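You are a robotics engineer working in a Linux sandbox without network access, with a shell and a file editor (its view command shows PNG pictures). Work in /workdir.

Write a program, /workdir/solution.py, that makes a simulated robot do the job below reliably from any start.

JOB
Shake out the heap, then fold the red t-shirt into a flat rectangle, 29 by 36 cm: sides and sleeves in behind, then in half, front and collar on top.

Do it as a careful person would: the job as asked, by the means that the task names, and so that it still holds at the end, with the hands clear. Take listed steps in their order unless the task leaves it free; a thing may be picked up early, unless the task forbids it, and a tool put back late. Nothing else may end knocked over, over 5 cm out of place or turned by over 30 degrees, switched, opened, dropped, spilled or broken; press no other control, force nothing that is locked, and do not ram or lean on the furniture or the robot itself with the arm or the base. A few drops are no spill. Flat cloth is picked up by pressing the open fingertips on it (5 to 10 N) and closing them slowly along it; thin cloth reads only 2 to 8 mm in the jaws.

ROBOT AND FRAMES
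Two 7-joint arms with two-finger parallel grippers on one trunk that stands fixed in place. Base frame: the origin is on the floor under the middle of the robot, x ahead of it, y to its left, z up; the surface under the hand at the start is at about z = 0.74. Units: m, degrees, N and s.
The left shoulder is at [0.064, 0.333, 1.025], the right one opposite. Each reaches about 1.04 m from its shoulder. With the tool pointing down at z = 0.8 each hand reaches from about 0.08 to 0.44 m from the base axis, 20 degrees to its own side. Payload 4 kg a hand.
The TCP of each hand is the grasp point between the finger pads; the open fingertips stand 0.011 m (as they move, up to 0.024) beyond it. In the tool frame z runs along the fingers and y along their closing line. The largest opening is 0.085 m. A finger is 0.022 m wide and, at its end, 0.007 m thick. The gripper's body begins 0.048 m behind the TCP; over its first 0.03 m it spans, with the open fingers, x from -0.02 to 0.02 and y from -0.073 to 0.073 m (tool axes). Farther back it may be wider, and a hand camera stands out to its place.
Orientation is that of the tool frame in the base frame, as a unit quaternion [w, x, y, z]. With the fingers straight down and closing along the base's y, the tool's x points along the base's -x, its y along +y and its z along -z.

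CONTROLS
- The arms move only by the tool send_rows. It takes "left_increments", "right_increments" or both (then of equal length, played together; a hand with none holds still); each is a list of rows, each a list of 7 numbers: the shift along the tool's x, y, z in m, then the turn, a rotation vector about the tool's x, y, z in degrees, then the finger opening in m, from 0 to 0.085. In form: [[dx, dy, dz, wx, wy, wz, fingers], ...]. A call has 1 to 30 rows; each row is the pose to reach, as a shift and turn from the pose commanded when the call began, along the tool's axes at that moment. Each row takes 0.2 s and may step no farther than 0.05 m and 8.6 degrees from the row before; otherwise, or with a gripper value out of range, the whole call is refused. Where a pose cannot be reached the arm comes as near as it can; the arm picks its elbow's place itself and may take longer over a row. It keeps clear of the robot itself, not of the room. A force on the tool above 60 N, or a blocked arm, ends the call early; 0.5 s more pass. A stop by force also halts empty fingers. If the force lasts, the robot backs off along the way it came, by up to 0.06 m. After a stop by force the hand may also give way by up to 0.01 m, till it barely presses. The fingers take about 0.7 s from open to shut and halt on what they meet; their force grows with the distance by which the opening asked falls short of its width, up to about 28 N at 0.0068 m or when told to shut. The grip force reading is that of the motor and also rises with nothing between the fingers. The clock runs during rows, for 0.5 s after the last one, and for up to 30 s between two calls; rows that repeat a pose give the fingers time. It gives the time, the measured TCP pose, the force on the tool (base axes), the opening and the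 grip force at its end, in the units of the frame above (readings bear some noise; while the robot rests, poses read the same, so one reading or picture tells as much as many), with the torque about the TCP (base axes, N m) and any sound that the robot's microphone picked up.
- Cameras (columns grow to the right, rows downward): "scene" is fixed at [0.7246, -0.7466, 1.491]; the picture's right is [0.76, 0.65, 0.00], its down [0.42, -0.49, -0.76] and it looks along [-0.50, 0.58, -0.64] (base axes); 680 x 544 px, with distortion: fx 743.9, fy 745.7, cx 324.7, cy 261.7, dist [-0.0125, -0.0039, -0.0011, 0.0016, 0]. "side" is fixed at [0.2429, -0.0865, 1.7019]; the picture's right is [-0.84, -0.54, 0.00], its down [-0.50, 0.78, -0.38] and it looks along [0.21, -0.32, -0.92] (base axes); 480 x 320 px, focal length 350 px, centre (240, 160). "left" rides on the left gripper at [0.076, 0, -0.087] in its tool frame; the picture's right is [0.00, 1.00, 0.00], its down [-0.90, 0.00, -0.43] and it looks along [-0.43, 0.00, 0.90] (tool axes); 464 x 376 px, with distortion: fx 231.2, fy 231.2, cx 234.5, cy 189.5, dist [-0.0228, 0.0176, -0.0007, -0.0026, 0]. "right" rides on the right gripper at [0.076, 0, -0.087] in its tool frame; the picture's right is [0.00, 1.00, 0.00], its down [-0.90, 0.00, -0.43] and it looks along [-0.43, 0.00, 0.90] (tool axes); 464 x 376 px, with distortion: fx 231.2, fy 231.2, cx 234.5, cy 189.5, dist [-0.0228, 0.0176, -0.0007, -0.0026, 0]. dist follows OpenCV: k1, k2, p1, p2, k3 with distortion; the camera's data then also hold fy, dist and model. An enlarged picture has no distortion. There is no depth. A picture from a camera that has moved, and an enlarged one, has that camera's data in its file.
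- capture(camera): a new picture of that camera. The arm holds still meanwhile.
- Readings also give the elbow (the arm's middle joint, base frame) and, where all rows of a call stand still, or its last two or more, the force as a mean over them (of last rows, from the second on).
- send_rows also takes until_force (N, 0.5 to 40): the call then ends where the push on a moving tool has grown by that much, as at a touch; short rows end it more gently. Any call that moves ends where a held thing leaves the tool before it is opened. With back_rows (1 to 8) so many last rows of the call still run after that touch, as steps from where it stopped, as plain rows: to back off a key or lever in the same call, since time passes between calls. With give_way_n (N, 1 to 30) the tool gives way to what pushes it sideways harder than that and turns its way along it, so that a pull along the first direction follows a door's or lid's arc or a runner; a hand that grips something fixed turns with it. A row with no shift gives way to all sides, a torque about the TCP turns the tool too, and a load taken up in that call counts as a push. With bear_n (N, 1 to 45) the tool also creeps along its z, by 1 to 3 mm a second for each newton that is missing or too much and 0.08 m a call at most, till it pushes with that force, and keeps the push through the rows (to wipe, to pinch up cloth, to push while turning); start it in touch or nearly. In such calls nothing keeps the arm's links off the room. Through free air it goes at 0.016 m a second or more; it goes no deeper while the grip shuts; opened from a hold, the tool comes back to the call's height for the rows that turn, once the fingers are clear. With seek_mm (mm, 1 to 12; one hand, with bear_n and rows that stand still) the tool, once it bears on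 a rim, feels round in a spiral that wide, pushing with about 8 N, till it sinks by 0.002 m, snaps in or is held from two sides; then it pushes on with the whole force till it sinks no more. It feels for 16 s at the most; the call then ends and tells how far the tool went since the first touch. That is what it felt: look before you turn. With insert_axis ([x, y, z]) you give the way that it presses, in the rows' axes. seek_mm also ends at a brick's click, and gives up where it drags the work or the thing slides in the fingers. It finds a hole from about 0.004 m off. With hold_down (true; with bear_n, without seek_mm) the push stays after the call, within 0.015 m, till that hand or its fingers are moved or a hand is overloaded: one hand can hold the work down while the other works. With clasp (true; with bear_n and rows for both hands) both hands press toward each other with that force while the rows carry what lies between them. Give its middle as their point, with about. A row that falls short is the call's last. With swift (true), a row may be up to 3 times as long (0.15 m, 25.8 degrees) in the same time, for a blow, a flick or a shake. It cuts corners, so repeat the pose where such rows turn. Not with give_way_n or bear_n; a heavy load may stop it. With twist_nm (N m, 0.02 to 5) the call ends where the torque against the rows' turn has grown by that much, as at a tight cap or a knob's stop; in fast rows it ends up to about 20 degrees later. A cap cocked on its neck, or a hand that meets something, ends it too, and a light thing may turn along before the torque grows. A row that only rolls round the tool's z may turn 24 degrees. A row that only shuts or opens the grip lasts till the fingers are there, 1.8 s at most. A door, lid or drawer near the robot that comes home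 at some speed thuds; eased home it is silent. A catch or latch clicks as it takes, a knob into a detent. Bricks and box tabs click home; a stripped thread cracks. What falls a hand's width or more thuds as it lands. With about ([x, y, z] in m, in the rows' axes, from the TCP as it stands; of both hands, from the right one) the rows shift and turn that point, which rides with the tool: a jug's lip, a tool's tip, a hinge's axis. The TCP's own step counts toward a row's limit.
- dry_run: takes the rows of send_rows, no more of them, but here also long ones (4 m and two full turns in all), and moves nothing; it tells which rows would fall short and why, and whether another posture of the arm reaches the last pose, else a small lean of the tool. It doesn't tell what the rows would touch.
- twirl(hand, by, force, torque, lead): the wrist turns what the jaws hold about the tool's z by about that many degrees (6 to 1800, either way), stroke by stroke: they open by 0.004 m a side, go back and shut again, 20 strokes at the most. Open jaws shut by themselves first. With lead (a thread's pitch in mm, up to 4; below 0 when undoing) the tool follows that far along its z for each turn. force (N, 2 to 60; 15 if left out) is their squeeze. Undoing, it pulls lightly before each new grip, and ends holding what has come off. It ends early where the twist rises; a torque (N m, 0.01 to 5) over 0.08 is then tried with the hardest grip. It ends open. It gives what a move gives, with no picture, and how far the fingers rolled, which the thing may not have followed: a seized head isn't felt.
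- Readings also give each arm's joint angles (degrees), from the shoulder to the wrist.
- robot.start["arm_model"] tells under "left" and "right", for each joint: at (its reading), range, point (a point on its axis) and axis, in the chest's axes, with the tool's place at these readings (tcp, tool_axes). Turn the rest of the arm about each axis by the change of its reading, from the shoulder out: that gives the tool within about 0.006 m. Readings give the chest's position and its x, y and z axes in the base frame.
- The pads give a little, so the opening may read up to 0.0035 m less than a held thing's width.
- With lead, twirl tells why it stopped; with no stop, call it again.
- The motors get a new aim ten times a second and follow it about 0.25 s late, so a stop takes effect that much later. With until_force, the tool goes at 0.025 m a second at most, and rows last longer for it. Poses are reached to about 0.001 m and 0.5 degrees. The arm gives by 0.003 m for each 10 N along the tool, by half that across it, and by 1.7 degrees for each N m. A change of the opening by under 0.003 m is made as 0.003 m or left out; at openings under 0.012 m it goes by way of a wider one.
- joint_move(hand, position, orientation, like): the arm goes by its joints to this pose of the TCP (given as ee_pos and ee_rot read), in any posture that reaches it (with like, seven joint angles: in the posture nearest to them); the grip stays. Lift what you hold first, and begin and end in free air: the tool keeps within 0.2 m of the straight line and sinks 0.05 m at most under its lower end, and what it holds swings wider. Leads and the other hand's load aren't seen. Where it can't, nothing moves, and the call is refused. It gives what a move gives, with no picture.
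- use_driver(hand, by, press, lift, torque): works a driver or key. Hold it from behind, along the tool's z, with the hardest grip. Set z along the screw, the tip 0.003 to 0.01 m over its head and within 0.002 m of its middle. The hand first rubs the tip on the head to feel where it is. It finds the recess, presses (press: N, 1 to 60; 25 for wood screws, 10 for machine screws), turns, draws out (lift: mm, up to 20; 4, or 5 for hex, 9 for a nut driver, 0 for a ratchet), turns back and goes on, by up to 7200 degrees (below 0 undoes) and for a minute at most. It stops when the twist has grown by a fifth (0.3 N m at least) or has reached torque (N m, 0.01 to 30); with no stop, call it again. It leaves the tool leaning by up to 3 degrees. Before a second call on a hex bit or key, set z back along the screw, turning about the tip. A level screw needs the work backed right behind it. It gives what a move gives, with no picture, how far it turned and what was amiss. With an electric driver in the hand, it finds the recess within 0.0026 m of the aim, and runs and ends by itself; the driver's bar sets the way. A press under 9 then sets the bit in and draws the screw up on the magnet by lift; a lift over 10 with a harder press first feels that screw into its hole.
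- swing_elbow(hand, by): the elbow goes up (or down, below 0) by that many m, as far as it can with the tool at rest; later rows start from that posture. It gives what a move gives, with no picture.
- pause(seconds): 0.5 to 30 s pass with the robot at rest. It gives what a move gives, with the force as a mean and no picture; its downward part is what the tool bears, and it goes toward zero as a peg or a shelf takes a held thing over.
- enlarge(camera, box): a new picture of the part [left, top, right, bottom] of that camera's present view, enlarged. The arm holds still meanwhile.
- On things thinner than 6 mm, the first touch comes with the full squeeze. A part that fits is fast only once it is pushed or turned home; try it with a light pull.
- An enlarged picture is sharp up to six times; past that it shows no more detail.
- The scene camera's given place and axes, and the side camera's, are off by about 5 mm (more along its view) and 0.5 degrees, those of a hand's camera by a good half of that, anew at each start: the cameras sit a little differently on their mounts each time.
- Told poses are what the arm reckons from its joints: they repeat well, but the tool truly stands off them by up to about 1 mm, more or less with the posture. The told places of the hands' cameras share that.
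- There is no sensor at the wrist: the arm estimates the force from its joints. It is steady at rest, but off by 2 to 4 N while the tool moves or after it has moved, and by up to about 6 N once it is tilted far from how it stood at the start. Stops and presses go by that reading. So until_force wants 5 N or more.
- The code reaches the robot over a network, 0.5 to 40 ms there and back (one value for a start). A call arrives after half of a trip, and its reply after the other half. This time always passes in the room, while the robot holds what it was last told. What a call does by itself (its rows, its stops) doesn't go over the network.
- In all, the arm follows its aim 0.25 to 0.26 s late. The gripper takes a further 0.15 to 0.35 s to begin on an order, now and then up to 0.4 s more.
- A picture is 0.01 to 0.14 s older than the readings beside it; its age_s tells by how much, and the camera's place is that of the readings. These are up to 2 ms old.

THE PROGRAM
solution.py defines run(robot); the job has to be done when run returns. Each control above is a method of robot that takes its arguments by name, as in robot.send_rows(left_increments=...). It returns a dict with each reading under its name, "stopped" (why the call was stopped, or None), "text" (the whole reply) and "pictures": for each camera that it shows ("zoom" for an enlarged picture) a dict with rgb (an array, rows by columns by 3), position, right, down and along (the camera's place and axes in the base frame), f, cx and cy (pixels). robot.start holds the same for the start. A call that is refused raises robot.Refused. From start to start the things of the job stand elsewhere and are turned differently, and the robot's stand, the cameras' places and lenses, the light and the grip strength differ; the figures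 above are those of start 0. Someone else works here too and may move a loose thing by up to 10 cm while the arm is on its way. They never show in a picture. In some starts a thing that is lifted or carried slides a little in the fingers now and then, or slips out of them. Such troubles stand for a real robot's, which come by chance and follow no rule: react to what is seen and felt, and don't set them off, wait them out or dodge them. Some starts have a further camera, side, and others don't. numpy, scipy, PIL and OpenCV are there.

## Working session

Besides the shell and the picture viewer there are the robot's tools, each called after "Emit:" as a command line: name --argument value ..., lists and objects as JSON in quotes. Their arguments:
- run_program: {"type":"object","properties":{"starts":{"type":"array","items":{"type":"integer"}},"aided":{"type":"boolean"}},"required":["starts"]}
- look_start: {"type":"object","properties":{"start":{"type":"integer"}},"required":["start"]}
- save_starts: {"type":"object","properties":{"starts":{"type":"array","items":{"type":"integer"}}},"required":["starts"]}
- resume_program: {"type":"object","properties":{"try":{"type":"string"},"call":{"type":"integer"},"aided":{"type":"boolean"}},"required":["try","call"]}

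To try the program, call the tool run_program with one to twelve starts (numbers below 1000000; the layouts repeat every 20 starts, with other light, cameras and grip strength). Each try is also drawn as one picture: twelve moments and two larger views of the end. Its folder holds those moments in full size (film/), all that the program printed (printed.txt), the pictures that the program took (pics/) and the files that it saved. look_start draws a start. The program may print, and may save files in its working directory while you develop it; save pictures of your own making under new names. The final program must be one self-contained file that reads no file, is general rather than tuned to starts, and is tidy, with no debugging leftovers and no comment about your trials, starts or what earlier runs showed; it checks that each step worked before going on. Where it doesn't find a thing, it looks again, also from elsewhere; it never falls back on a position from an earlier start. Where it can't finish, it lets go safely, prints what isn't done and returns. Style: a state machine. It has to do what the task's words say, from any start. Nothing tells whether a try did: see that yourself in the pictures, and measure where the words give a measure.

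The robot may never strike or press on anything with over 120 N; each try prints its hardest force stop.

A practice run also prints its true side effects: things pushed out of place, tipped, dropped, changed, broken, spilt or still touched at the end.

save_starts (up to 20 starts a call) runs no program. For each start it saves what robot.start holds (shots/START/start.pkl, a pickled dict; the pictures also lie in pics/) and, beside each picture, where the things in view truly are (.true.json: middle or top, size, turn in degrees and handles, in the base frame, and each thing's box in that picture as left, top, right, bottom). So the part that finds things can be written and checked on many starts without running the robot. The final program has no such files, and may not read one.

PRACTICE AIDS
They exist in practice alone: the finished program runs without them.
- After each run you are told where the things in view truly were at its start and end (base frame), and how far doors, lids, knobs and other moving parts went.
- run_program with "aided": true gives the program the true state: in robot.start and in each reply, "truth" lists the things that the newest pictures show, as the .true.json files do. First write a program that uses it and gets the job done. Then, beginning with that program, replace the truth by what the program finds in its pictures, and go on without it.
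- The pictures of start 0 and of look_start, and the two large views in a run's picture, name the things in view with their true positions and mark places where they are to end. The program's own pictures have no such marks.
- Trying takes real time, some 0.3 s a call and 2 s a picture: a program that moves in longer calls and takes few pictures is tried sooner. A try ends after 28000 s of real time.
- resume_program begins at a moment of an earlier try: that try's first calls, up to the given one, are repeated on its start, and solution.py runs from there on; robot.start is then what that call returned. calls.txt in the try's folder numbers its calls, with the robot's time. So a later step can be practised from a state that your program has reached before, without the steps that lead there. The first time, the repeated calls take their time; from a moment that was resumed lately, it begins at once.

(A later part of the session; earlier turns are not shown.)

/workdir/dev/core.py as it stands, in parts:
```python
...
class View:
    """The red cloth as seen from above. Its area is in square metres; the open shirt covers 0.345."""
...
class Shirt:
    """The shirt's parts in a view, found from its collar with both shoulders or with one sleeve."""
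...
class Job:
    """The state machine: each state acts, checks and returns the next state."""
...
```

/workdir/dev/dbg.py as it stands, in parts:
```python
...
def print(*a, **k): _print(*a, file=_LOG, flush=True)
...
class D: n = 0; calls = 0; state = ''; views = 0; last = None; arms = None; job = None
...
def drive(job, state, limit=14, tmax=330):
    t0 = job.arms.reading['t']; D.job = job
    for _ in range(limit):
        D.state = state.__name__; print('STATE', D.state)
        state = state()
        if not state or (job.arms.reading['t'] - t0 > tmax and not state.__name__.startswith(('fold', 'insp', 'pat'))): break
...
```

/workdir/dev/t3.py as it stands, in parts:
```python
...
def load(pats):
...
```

View /workdir/view/a.jpg

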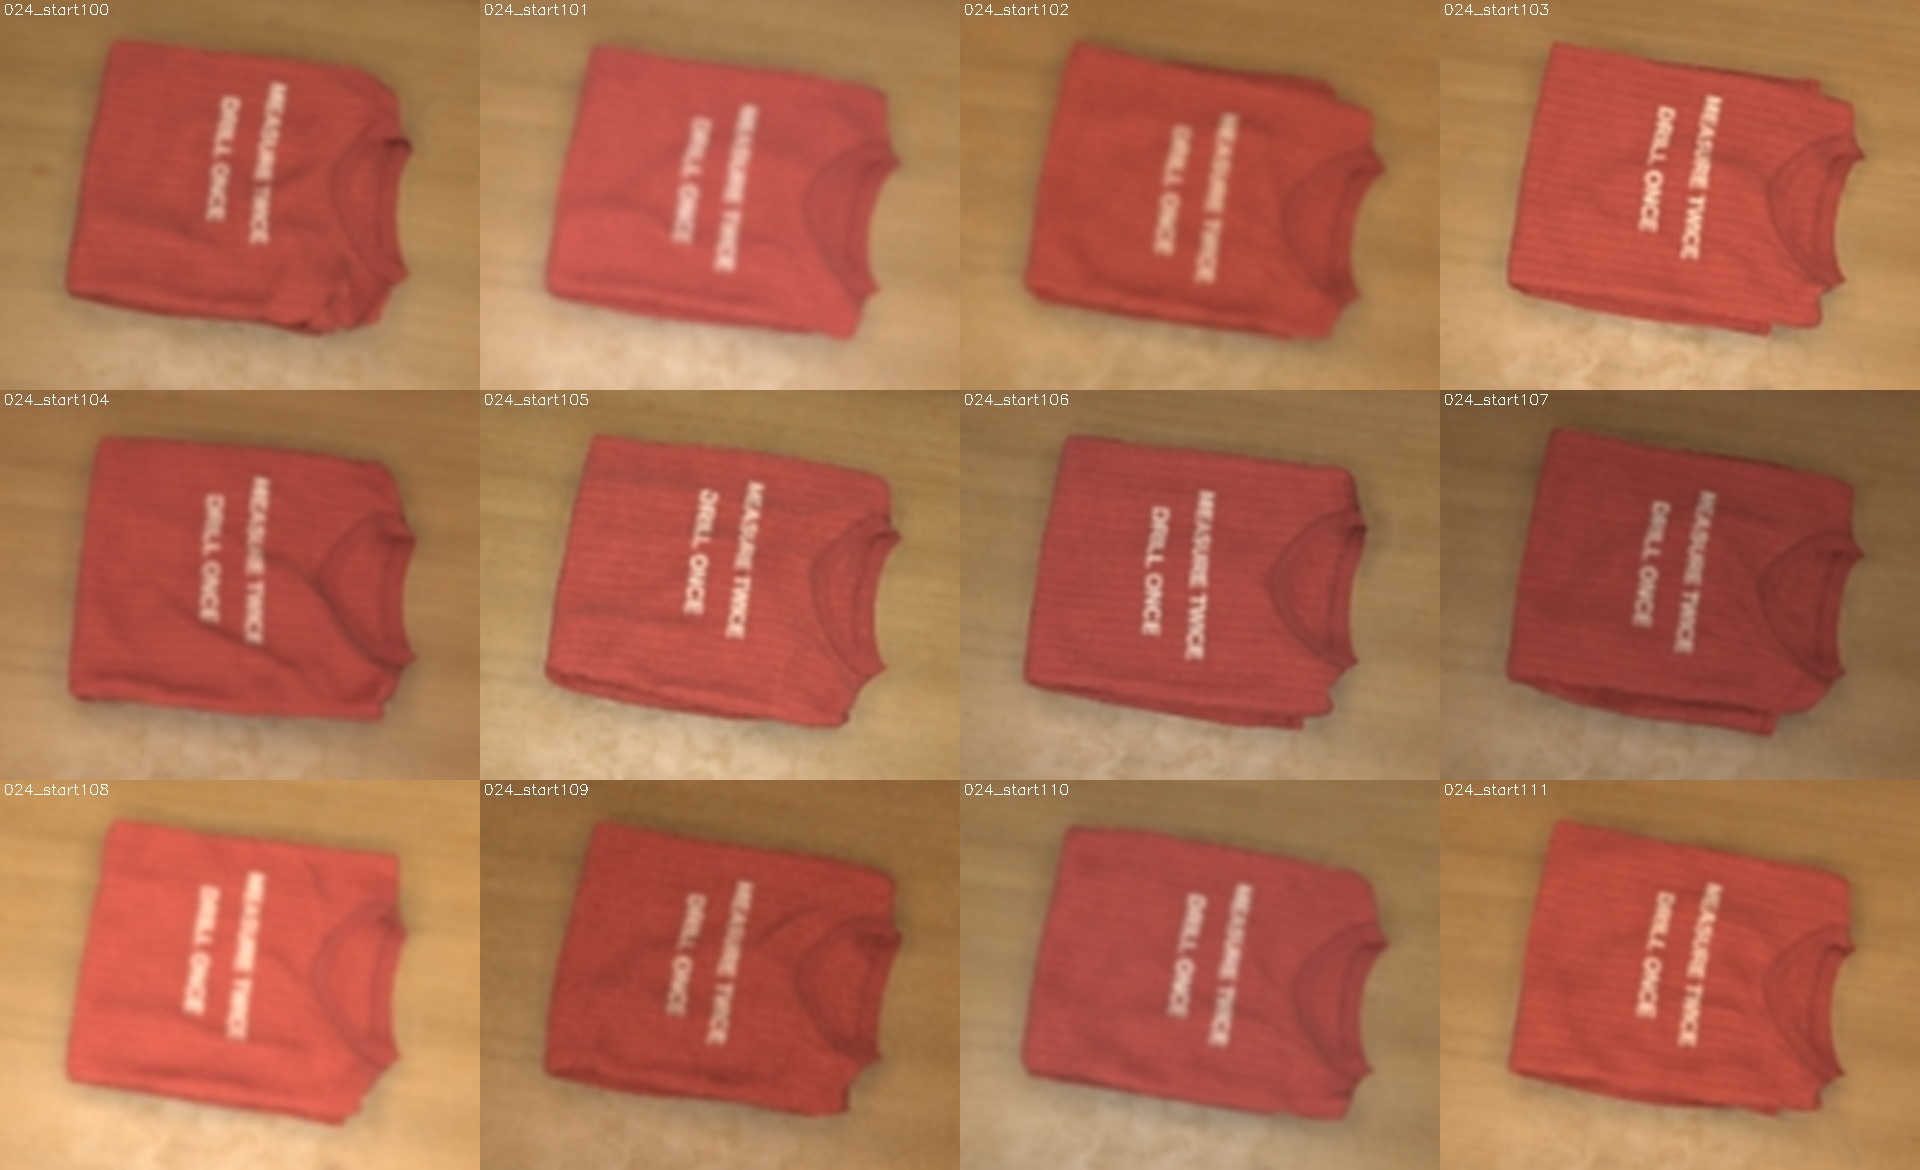

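View /workdir/runs/024_start105/film.png

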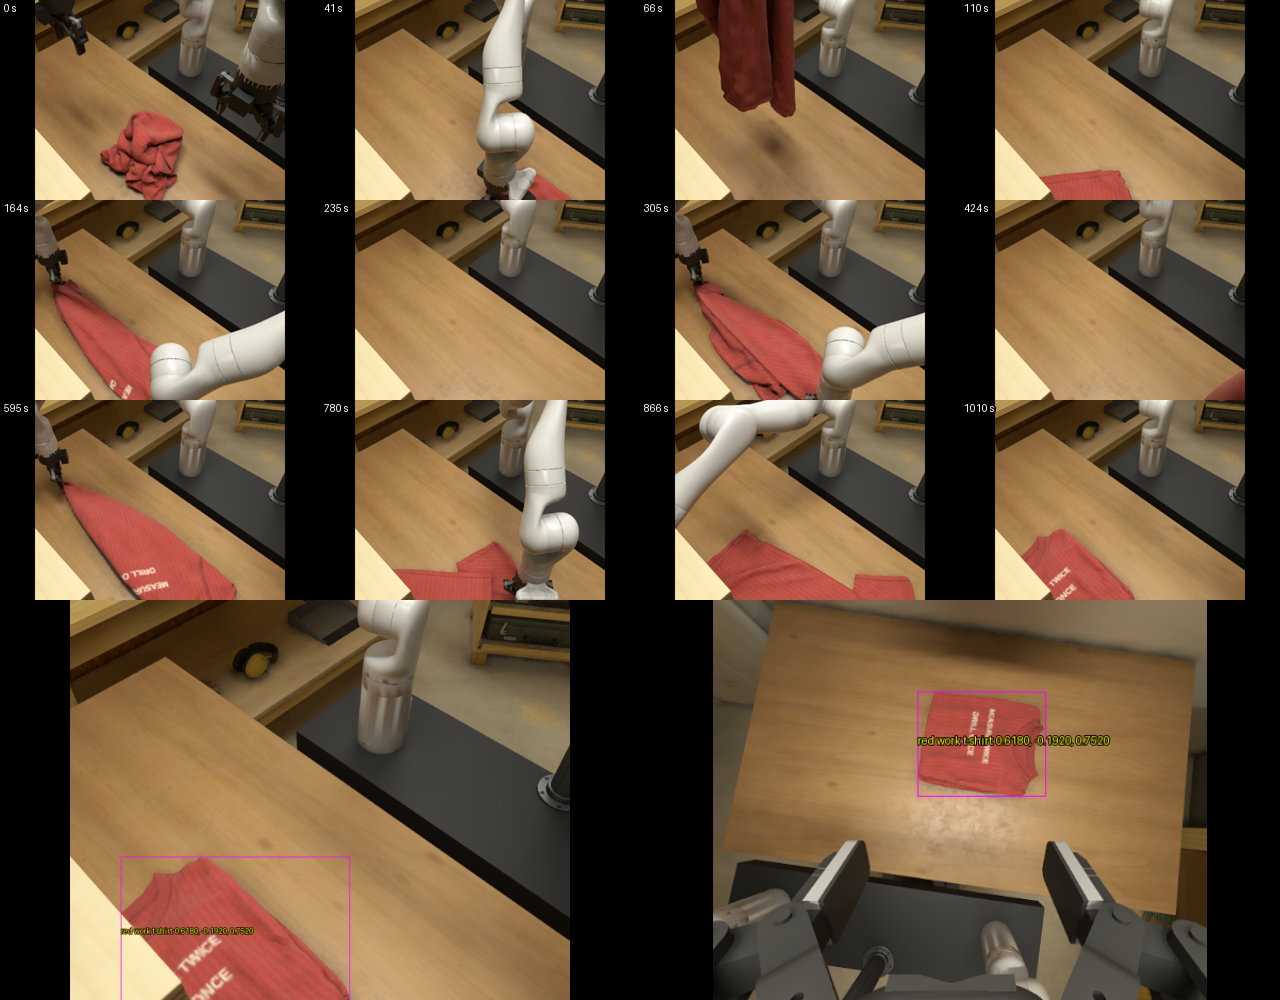

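```bash
cd /workdir; ls runs/024_start105/pics/*.png | xargs -n1 basename | tr '\n' ' '; echo; cat runs/024_start105/pics/440_right.json; echo; awk '{d=$2-p; p=$2; printf "%s%s", ($4=="capture"?"\n["$1" t"$2"]":" "substr($4,1,2)), ($4=="capture"?"":sprintf("%.1f",d))}' runs/024_start105/calls.txt | grep -v '^\[[0-9]* t[0-9.]*\]$' | sed 's/ se/ /g'
```

```text
000_left.png 000_right.png 000_scene.png 000_side.png 006_left.png 007_right.png 015_right.png 027_left.png 038_right.png 057_left.png 058_right.png 067_right.png 077_left.png 087_right.png 097_right.png 110_left.png 111_right.png 123_left.png 124_right.png 131_right.png 140_left.png 149_right.png 165_left.png 166_right.png 173_left.png 188_left.png 189_right.png 196_left.png 205_left.png 214_right.png 222_left.png 238_left.png 239_right.png 245_right.png 254_right.png 263_left.png 277_left.png 278_right.png 284_right.png 296_left.png 297_right.png 303_right.png 312_left.png 320_right.png 335_left.png 336_right.png 348_left.png 349_right.png 362_left.png 363_right.png 376_left.png 377_right.png 388_left.png 389_right.png 401_left.png 402_right.png 409_left.png 410_right.png 419_left.png 420_right.png 439_left.png 440_right.png 
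{"position": [0.3846, -0.1766, 1.4929], "right": [0.1408, -0.99, 0.0003], "down": [-0.9869, -0.1404, -0.0798], "along": [0.079, 0.011, -0.9968], "f": 231.2, "cx": 234.5, "cy": 189.5, "fy": 231.2, "dist": [-0.0228, 0.0176, -0.0007, -0.0026, 0], "model": "radial", "age_s": 0.102}
 jo8.7 jo6.9 0.9
[5 t16.6] 2.8 2.7 2.8 2.7 4.2
[11 t31.9] 2.5 6.2 1.5 1.5 3.2 2.7 4.5
[19 t54.0] 2.9 2.7 2.1 1.4 3.3 2.8 5.4
[27 t74.6] 2.7 6.2 2.7 sw1.6 1.8 2.7 0.8 2.9 6.8 1.9 1.3 4.0 jo4.7
[42 t114.8] 2.8 3.7 3.7 2.8 4.9
[48 t132.7] 3.8 2.9 2.1 1.3 3.3 2.7 5.1
[56 t153.9] 3.8 6.1 1.9 1.3 3.7 2.7 4.9
[64 t178.3] 2.2 1.3 3.1 6.1 2.7 2.7 4.9
[72 t201.3] 4.3 3.7 2.1 1.4 4.8 2.6 1.7 1.3 3.5 jo5.9
[84 t232.6] 2.9 3.3 3.3 3.5 4.0 2.4 2.7 1.3 3.1
[95 t259.2] 2.7 6.1 2.9 2.9 4.8
[101 t278.6] 3.5 2.5 1.1 1.4 2.8 2.8 3.9
[109 t296.7] 2.7 6.1 1.3 1.4 3.1 2.7 4.9
[117 t318.9] 2.9 3.2 2.7 sw1.8 1.5 2.4 0.7 3.0 5.4 1.3 1.5 3.9 jo4.0
[132 t353.2] 4.0 3.8 4.2 2.9 4.6
[138 t372.7] 2.9 6.1 2.7 sw2.5 2.6 2.6 2.7 5.6 2.1 1.3 4.0 jo4.6
[152 t412.5] 2.8 6.2 2.9 2.7 4.6
[158 t431.7] 2.2 1.3 3.4 6.1 3.7 2.7 4.7
[166 t455.8] 3.4 6.1 2.1 1.3 3.2 2.7 4.8
[174 t479.5] 3.1 3.0 2.0 1.4 3.1 2.7 4.5
[182 t499.3] 3.0 3.5 2.9 sw2.1 1.6 2.5 0.8 2.7 5.3 2.1 1.7 3.9 jo4.0
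[197 t535.5] 2.8 6.1 3.2 2.9 4.8
[203 t555.3] 1.4 1.4 3.0 2.9 3.0 2.8 4.9
[211 t574.7] 3.3 3.5 1.3 1.4 3.2 2.6 4.6
[219 t594.7] 2.6 3.1 2.7 sw3.3 1.4 3.0 0.7 3.3 4.7 1.9 1.5 4.3
[233 t627.2] 3.2 6.1 3.2 2.9 4.8
[239 t647.4] 4.8 2.9 2.1 1.3 4.5 2.4 1.4 2.1 3.3 jo6.0
[251 t678.3] 2.7 3.1 3.0 2.9 4.2
[257 t694.2] 2.6 2.6 1.1 1.5 3.6 2.8 4.6
[265 t713.0] 4.2 3.7 2.1 1.3 3.2 3.5 4.9
[273 t735.9] 3.7 3.0 2.1 sw1.7 1.6 2.9 0.7 3.0 5.2 2.1 1.3 4.2 jo3.6
[288 t771.1] 3.2 6.1 2.0 sw1.4 2.5 3.8 5.3 2.1 1.3 4.2
[300 t803.1] 4.6 6.2 3.4 sw3.2 2.2 1.9 2.7 6.6 2.1 1.4 3.5
[313 t841.0] 3.4 6.1 1.4 2.1 1.5 3.2 5.6 2.1 1.3 4.8 jo3.6
[326 t876.2] 3.2 3.3 1.4 1.6 1.8 3.0 4.8 1.3 1.5 4.8
[338 t902.9] 4.4 6.1 2.1 2.3 1.7 3.0 4.8 1.4 1.3 4.5
[350 t934.5] 3.5 6.1 3.9 1.3 1.3 3.8
[358 t954.5] 5.9 2.4 4.5 1.3 1.4 6.1 jo5.4
[367 t981.6] 2.9 1.9 1.0 1.7 0.9 1.8 0.9 1.8 0.9 2.2 1.0 1.7 1.0 1.7 0.9 1.7 1.0 3.3
```

```bash
cd /workdir; cat > dev/rebuild.py <<'E'
import sys,glob,json,cv2,numpy as np
sys.path.insert(0,'/workdir/dev')
import core as m
def views(d):
    fs=[f for f in sorted(glob.glob(d+'/pics/*.png')) if '/000_' not in f]; out=[]; i=0
    def pic(f):
        p=json.load(open(f[:-3]+'json')); p={k:(np.array(v) if isinstance(v,list) else v) for k,v in p.items()}; p['rgb']=cv2.imread(f)[...,::-1].copy(); return p
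    num=lambda f:int(f.split('/')[-1].split('_')[0])
    while i<len(fs):
        n=2 if i+1<len(fs) and num(fs[i+1])==num(fs[i])+1 else 1
        out.append([pic(f) for f in fs[i:i+n]]); i+=n
    calls=[l.split() for l in open(d+'/calls.txt')]
    at=[c for j,c in enumerate(calls) if c[3]=='capture' and (j+1==len(calls) or calls[j+1][3]!='capture')]
    return list(zip(at,out))
if __name__=='__main__':
    ims=[]; w=int(sys.argv[2])
    for d in sorted(glob.glob(sys.argv[1])):
      for c,ps in views(d)[slice(*map(int,sys.argv[3:5])) if len(sys.argv)>3 else slice(None)]:
        v=m.View(ps); im=v.image[20:470,20:720,::-1].copy(); im=cv2.resize(im,(w,w*450//700),interpolation=cv2.INTER_AREA)
        cv2.putText(im,f'{d[-3:]} #{c[0]} t{c[1]} a{v.area:.3f}'+(f' c{m.Shirt(v).misfit:.2f}' if v.area>.15 and len(ps)>1 else ''),(3,14),0,0.45,(255,255,255),1,cv2.LINE_AA); ims.append(im)
    per=2000//w; ims+=[np.zeros_like(ims[0])]*(-len(ims)%per)
    cv2.imwrite('/workdir/view/a.jpg',np.vstack([np.hstack(ims[i:i+per]) for i in range(0,len(ims),per)]))
E
python3 dev/rebuild.py runs/024_start105 330
```

```text
(no output)
```

View /workdir/view/a.jpg

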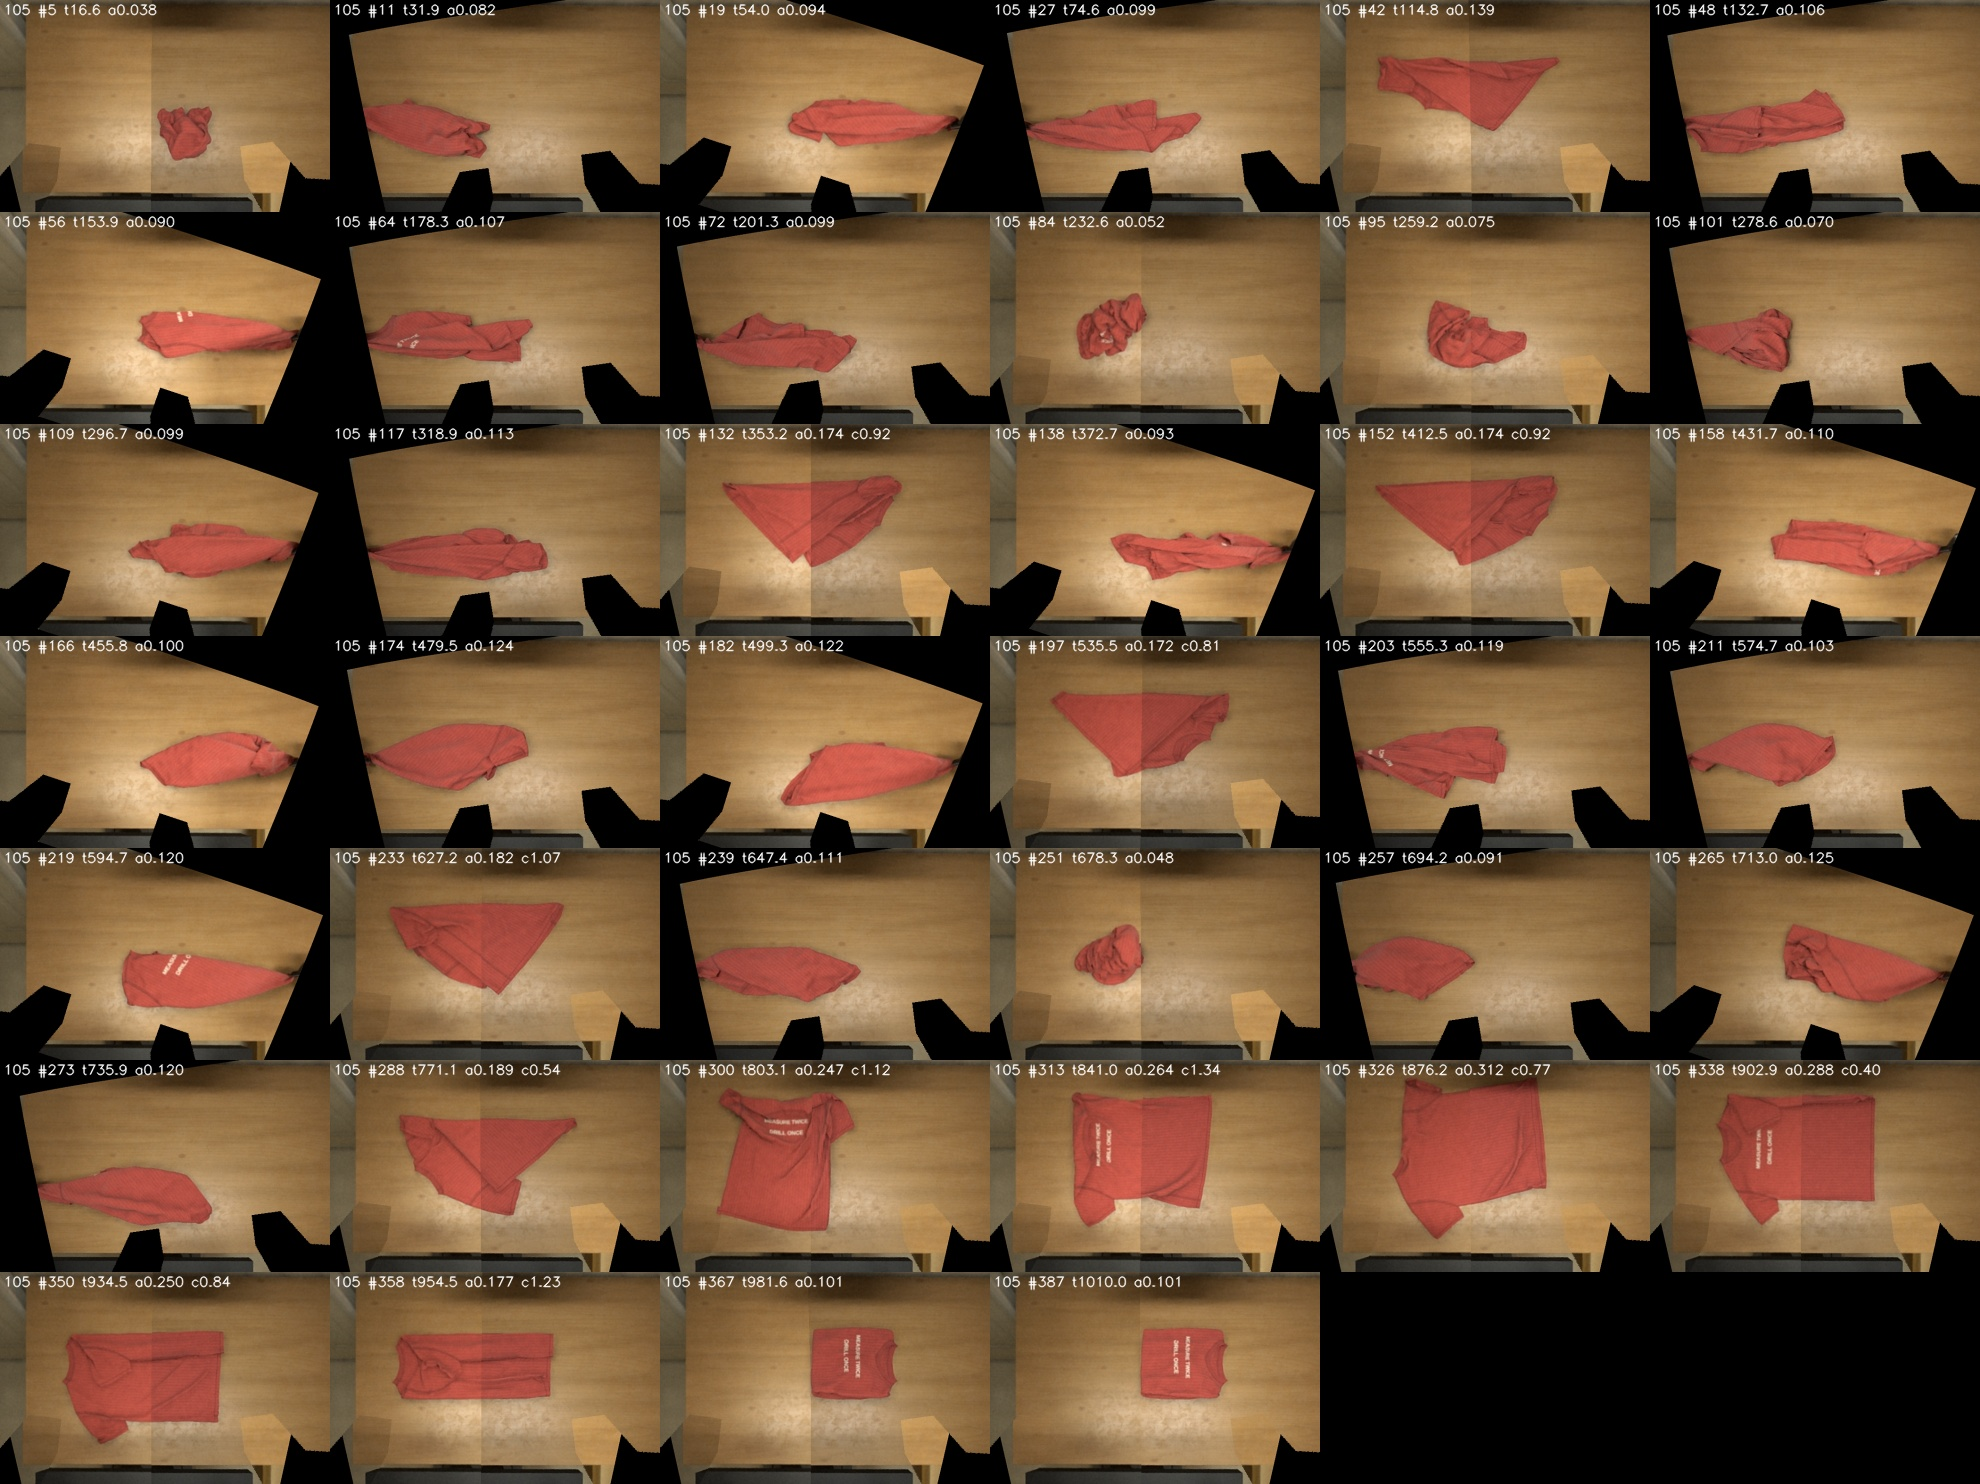

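```bash
cd /workdir; for d in 016_start33 016_start40; do sed -n '/^#12 /,/^#18 /p' runs/$d/log.txt | grep -v TRUTH | cut -c1-230; done; echo; grep -h 'shake_and_trail/\|shake/' runs/01[6-9]_*/log.txt runs/023_*/log.txt | awk '/shake_and_trail/{p=$0; d=$3; next} /shake\/se6/ && !/\|l/ && /\|r/{match(p,/\|r.*/); a=substr(p,RSTART); sub(/.* o/,"o",a); match($0,/ o[0-9.]* q.*/); print d, a, "->", $3, substr($0,RSTART)}' | sort -n | awk 'NR%6==0 || $1+0>3.9'
```

```text
#12 pinch/se9 2.5s r24 t36.9 |r [0.495 0.012 0.77 ] F[-1,1,1] o45.2 q[27,53,-20,82,22,50,28]
#13 pinch/se4 6.1s r64 t43.0 |r [0.496 0.013 0.766] F[0,1,7] o4.3 q[27,53,-20,82,22,49,28]
#14 release/se1 1.4s r15 t44.4 |l [0.474 0.428 0.8  ] F[-1,0,2] o35.3 q[-8,36,9,109,-9,36,8]
#15 release/se4 2.1s r20 t46.5 |l [0.474 0.429 0.859] F[0,-1,0] o35.6 q[-7,29,10,106,-7,45,7]
STATE shake_out
#16 shake_and_trail/se12 2.9s r31 t49.4 |l [0.248 0.678 1.2  ] F[0,-1,1] o85.1 q[-24,-5,34,86,4,78,-4] |r [0.451 0.16  1.637] F[0,0,0] o4.3 q[40,12,-22,38,15,42,-6]
#17 shake/se6 1.7s r30 t51.1 |r [0.445 0.152 1.574] F[-1,-1,1] o0.0 q[38,11,-22,40,13,52,-5]
   STOP stopped in row 3 (right hand): the held thing left the tool; the commanded pose is now the measured one
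STATE recover
#18 release/se1 1.5s r13 t52.6 |l [0.248 0.678 1.2  ] F[-1,0,0] o34.7 q[-24,-5,34,86,4,78,-3] |r [0.445 0.151 1.575] F[0,-1,1] o34.7 q[39,11,-22,40,13,52,-5]
#12 pinch/se10 2.8s r32 t35.6 |r [0.574 0.053 0.771] F[2,-1,3] o45.1 q[28,62,-20,58,20,62,66]
#13 pinch/se4 6.2s r78 t41.8 |r [0.573 0.053 0.768] F[1,-2,8] o4.4 q[28,62,-20,59,20,62,66]
#14 release/se1 1.3s r16 t43.1 |l [0.473 0.427 0.798] F[0,0,1] o35.2 q[-8,36,9,110,-9,34,8]
#15 release/se4 1.4s r16 t44.5 |l [0.473 0.427 0.858] F[0,-1,1] o35.2 q[-6,29,11,107,-7,45,6]
STATE shake_out
#16 shake_and_trail/se11 3.6s r46 t48.1 |l [0.251 0.682 1.199] F[0,-1,1] o84.7 q[-24,-4,34,85,4,78,-3] |r [0.451 0.161 1.638] F[3,-4,-1] o4.4 q[43,11,-15,39,11,41,-4]
#17 shake/se6 1.5s r33 t49.6 |r [0.442 0.152 1.578] F[2,-3,0] o0.0 q[42,10,-15,40,10,52,-3]
   STOP stopped in row 3 (right hand): the held thing left the tool; the commanded pose is now the measured one
STATE recover
#18 release/se1 1.3s r15 t50.9 |l [0.252 0.683 1.199] F[0,-1,0] o35.6 q[-24,-4,34,85,4,78,-3] |r [0.443 0.152 1.578] F[4,-3,-1] o34.8 q[42,10,-15,40,10,52,-3]

2.8s o3.1 q[43,12,-16,37,13,43,-5] -> 3.5s  o3.1 q[43,12,-16,38,13,41,-6]
2.9s o2.9 q[36,12,-27,38,19,42,-8] -> 2.7s  o2.9 q[37,12,-26,38,18,42,-7]
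2.9s o4.1 q[41,12,-19,38,13,42,-5] -> 2.7s  o4.1 q[41,12,-19,37,13,42,-5]
3.0s o2.4 q[39,13,-23,37,17,43,-7] -> 2.7s  o2.4 q[40,13,-22,37,16,43,-7]
3.0s o3.6 q[40,11,-20,40,14,41,-6] -> 2.7s  o3.6 q[40,11,-20,40,14,41,-6]
3.1s o2.4 q[42,12,-19,38,16,42,-7] -> 3.5s  o2.4 q[42,12,-19,39,16,41,-7]
3.1s o4.1 q[46,12,-12,38,11,42,-5] -> 2.7s  o3.6 q[48,11,-8,39,9,41,-4]
3.2s o2.7 q[54,12,3,37,0,42,0] -> 3.4s  o2.7 q[55,11,5,39,0,41,0]
3.3s o5.6 q[45,11,-12,39,9,41,-4] -> 2.8s  o5.6 q[44,11,-12,39,10,41,-4]
3.6s o2.8 q[39,12,-22,40,15,40,-7] -> 2.6s  o2.4 q[38,11,-22,40,14,40,-6]
3.7s o2.4 q[35,12,-27,39,17,41,-7] -> 2.7s  o2.4 q[36,12,-26,38,16,42,-6]
3.8s o2.9 q[37,12,-26,39,19,41,-8] -> 2.7s  o2.9 q[38,12,-25,40,18,41,-8]
3.8s o4.1 q[61,10,15,39,-6,41,3] -> 3.6s  o4.1 q[58,10,10,39,-3,41,2]
3.9s o3.2 q[47,11,-9,40,8,40,-4] -> 3.5s  o3.2 q[49,11,-6,40,7,40,-3]
4.0s o2.7 q[55,10,3,40,2,40,-1] -> 2.7s  o2.7 q[56,10,4,40,2,40,-1]
4.1s o3.9 q[64,10,18,42,-6,40,3] -> 3.5s  o3.9 q[64,10,18,41,-6,40,3]
4.1s o4.0 q[-93,-22,-91,38,-67,53,24] -> 2.6s  o4.0 q[-94,-22,-91,36,-68,54,23]
4.2s o3.5 q[60,10,14,40,-7,41,4] -> 3.4s  o3.5 q[60,11,15,39,-7,42,3]
4.2s o4.0 q[27,14,-43,39,29,42,-12] -> 2.8s  o4.0 q[35,12,-29,39,20,42,-8]
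4.8s o2.0 q[96,19,89,41,-58,50,22] -> 2.7s  o2.0 q[96,19,90,41,-60,51,23]
5.0s o2.9 q[96,18,86,41,-55,49,21] -> 2.7s  o2.9 q[97,18,88,42,-56,49,22]
```

```bash
cd /workdir/dev; cat > x3.py <<'E'
def run(robot):
    job = Job(robot); D.arms = job.arms
    job.holder, job.passes, job.heaps, job.surveys = 'left', 3, 2, 1
    real = job.hands.shake_and_trail
    def once(hand):
        job.hands.shake_and_trail = real
        return View([robot.start['pictures']['right']])
    job.hands.shake_and_trail = once
    print(robot.start['text'][:600])
    drive(job, job.shake_out, 20, 50)
E
cat core.py dbg.py x3.py > ../solution.py
```

```text
(no output)
```

Emit:
resume_program --try "024_start105" --call 72

```text
start 105: the program ran to its end; ended at 260 s after 22 calls; force stops 0; side effects: work shirt is still touched; picture: runs/025_start105/film.png
truly, at the start (base frame, m): red work t-shirt middle [0.456, -0.173, 0.79], its own corners (two of the hem, then the upper outer ends) [[0.547, -0.215, 0.742], [0.515, -0.195, 0.742], [0.55, -0.086, 0.76], [0.538, -0.129, 0.743]], the middle of its top edge [0.399, -0.175, 0.829], 12% lying open
truly, at the end (base frame, m): red work t-shirt middle [0.452, 0.239, 0.762], its own corners (two of the hem, then the upper outer ends) [[0.534, -0.062, 0.747], [0.51, 0.122, 0.741], [0.487, 0.381, 0.759], [0.457, -0.005, 0.744]], the middle of its top edge [0.381, 0.238, 0.747], 25% lying open
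```

```bash
cd /workdir; cp dev/core_024.py solution.py; cut -c1-230 runs/025_start105/log.txt
```

```text
taken
STATE shake_out
   VIEW 1 call 0 area 0.099 rect [0.228 0.658] fill 0.66 collar 0.97 up 176 face False hem False
#1 pinch/se10 4.0s r32 t205.3 |r [ 0.469 -0.19   0.77 ] F[0,-1,1] o45.1 q[166,-50,133,110,53,44,37]
#2 pinch/se4 3.4s r23 t208.7 |r [ 0.47  -0.191  0.766] F[0,0,6] o4.3 q[166,-50,133,110,53,44,37]
#3 release/se1 2.0s r17 t210.7 |l [0.47  0.427 0.798] F[0,0,1] o34.8 q[-1,36,18,111,-18,36,17]
#4 release/se4 1.4s r10 t212.1 |l [0.471 0.427 0.859] F[-1,-1,1] o34.8 q[1,29,21,108,-14,45,13]
STATE shake_out
#5 shake_and_trail/se12 6.1s r44 t218.2 |l [0.251 0.682 1.199] F[-1,-1,1] o85.3 q[-10,-5,46,85,6,78,-5] |r [0.454 0.13  1.575] F[0,-2,0] o4.1 q[176,-16,92,48,48,53,-21]
   TEXT right hand out of reach, approached as far as the arm can: row 12 (row 12: joint 1 at its end (1 is at the shoulder); short by 0.069 m and 10.0 degrees)
STATE recover
#6 put_down/se9 2.6s r20 t220.8 |l [0.251 0.68  1.199] F[-1,-1,1] o85.3 q[-10,-5,46,85,7,79,-6] |r [0.547 0.034 1.016] F[0,-2,1] o4.1 q[175,-55,90,80,67,78,-42]
   TEXT right hand out of reach, approached as far as the arm can: row 7 (row 7: joint 1 at its end (1 is at the shoulder); short by 0.03 m and 3.0 degrees)
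#7 release/se1 1.3s r9 t222.1 |l [0.251 0.68  1.199] F[-1,-1,1] o35.1 q[-10,-5,46,85,7,79,-6] |r [0.547 0.034 1.017] F[-1,-2,1] o35.1 q[175,-55,90,80,67,78,-42]
#8 release/se4 1.3s r9 t223.4 |l [0.25 0.68 1.26] F[-1,-1,1] o35.1 q[-11,-2,48,72,3,90,-2] |r [0.547 0.033 1.067] F[0,-1,0] o35.1 q[175,-49,93,74,59,79,-36]
   TEXT right hand out of reach, approached as far as the arm can: row 4 (row 4: joint 1 at its end (1 is at the shoulder); short by 0.01 m and 0.0 degrees)
STATE survey
#9 withdraw/se9 2.7s r2 t226.1 |l [0.359 0.139 1.378] F[-1,-2,2] o85.3 q[22,-2,-25,52,19,105,-30] |r [ 0.36  -0.181  1.378] F[-1,-2,0] o85.3 q[121,-15,45,57,42,113,-43]
#10 withdraw/jo0 5.8s r4 t231.9 |r [ 0.359 -0.18   1.38 ] F[0,-1,1] o85.3 q[5,-6,-26,55,9,103,-20]
   VIEW 2 call 12 area 0.050 rect [0.189 0.359] fill 0.74 collar 1.15 up 43 face True hem False
STATE pick_up
#13 pinch/se10 2.8s r9 t234.7 |l [0.566 0.185 0.772] F[-1,0,3] o45.6 q[12,48,-7,89,7,44,-64] |r [ 0.248 -0.68   1.2  ] F[0,-1,0] o85.3 q[-20,-5,37,85,5,78,-4]
#14 pinch/se4 3.0s r34 t237.7 |l [0.568 0.184 0.772] F[0,-1,8] o10.8 q[12,48,-7,88,7,44,-64]
STATE shake_out
#15 shake_and_trail/se12 3.1s r41 t240.8 |l [ 0.452 -0.161  1.636] F[0,-1,0] o8.4 q[33,13,-33,38,22,43,-9] |r [ 0.251 -0.68   1.2  ] F[0,-1,0] o85.3 q[-20,-4,37,85,5,78,-4]
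#16 shake/se6 2.6s r30 t243.4 |l [ 0.452 -0.159  1.636] F[0,0,1] o8.4 q[36,12,-27,39,17,41,-7]
#17 shake_and_trail/se17 4.9s r60 t248.3 |l [0.471 0.43  0.802] F[-1,-1,1] o6.7 q[-10,35,6,110,-6,35,6] |r [ 0.329 -0.25   1.299] F[-2,-1,1] o85.3 q[2,-21,-10,82,-1,89,-4]
   VIEW 3 call 18 area 0.083 rect [0.231 0.512] fill 0.70 collar 0.68 up -11 face False hem False
#19 pinch/se9 2.5s r30 t250.8 |r [ 0.527 -0.028  0.771] F[1,0,1] o45.1 q[24,52,-16,82,17,48,48]
#20 pinch/se4 6.1s r60 t256.9 |r [ 0.528 -0.028  0.767] F[-1,0,7] o4.9 q[24,52,-16,82,17,48,48]
#21 release/se1 2.1s r21 t259.0 |l [0.471 0.431 0.801] F[0,-2,0] o34.8 q[-10,35,6,110,-6,35,6]
#22 release/se4 1.3s r13 t260.3 |l [0.471 0.431 0.862] F[-1,-2,0] o34.8 q[-9,29,7,106,-5,45,5]
```

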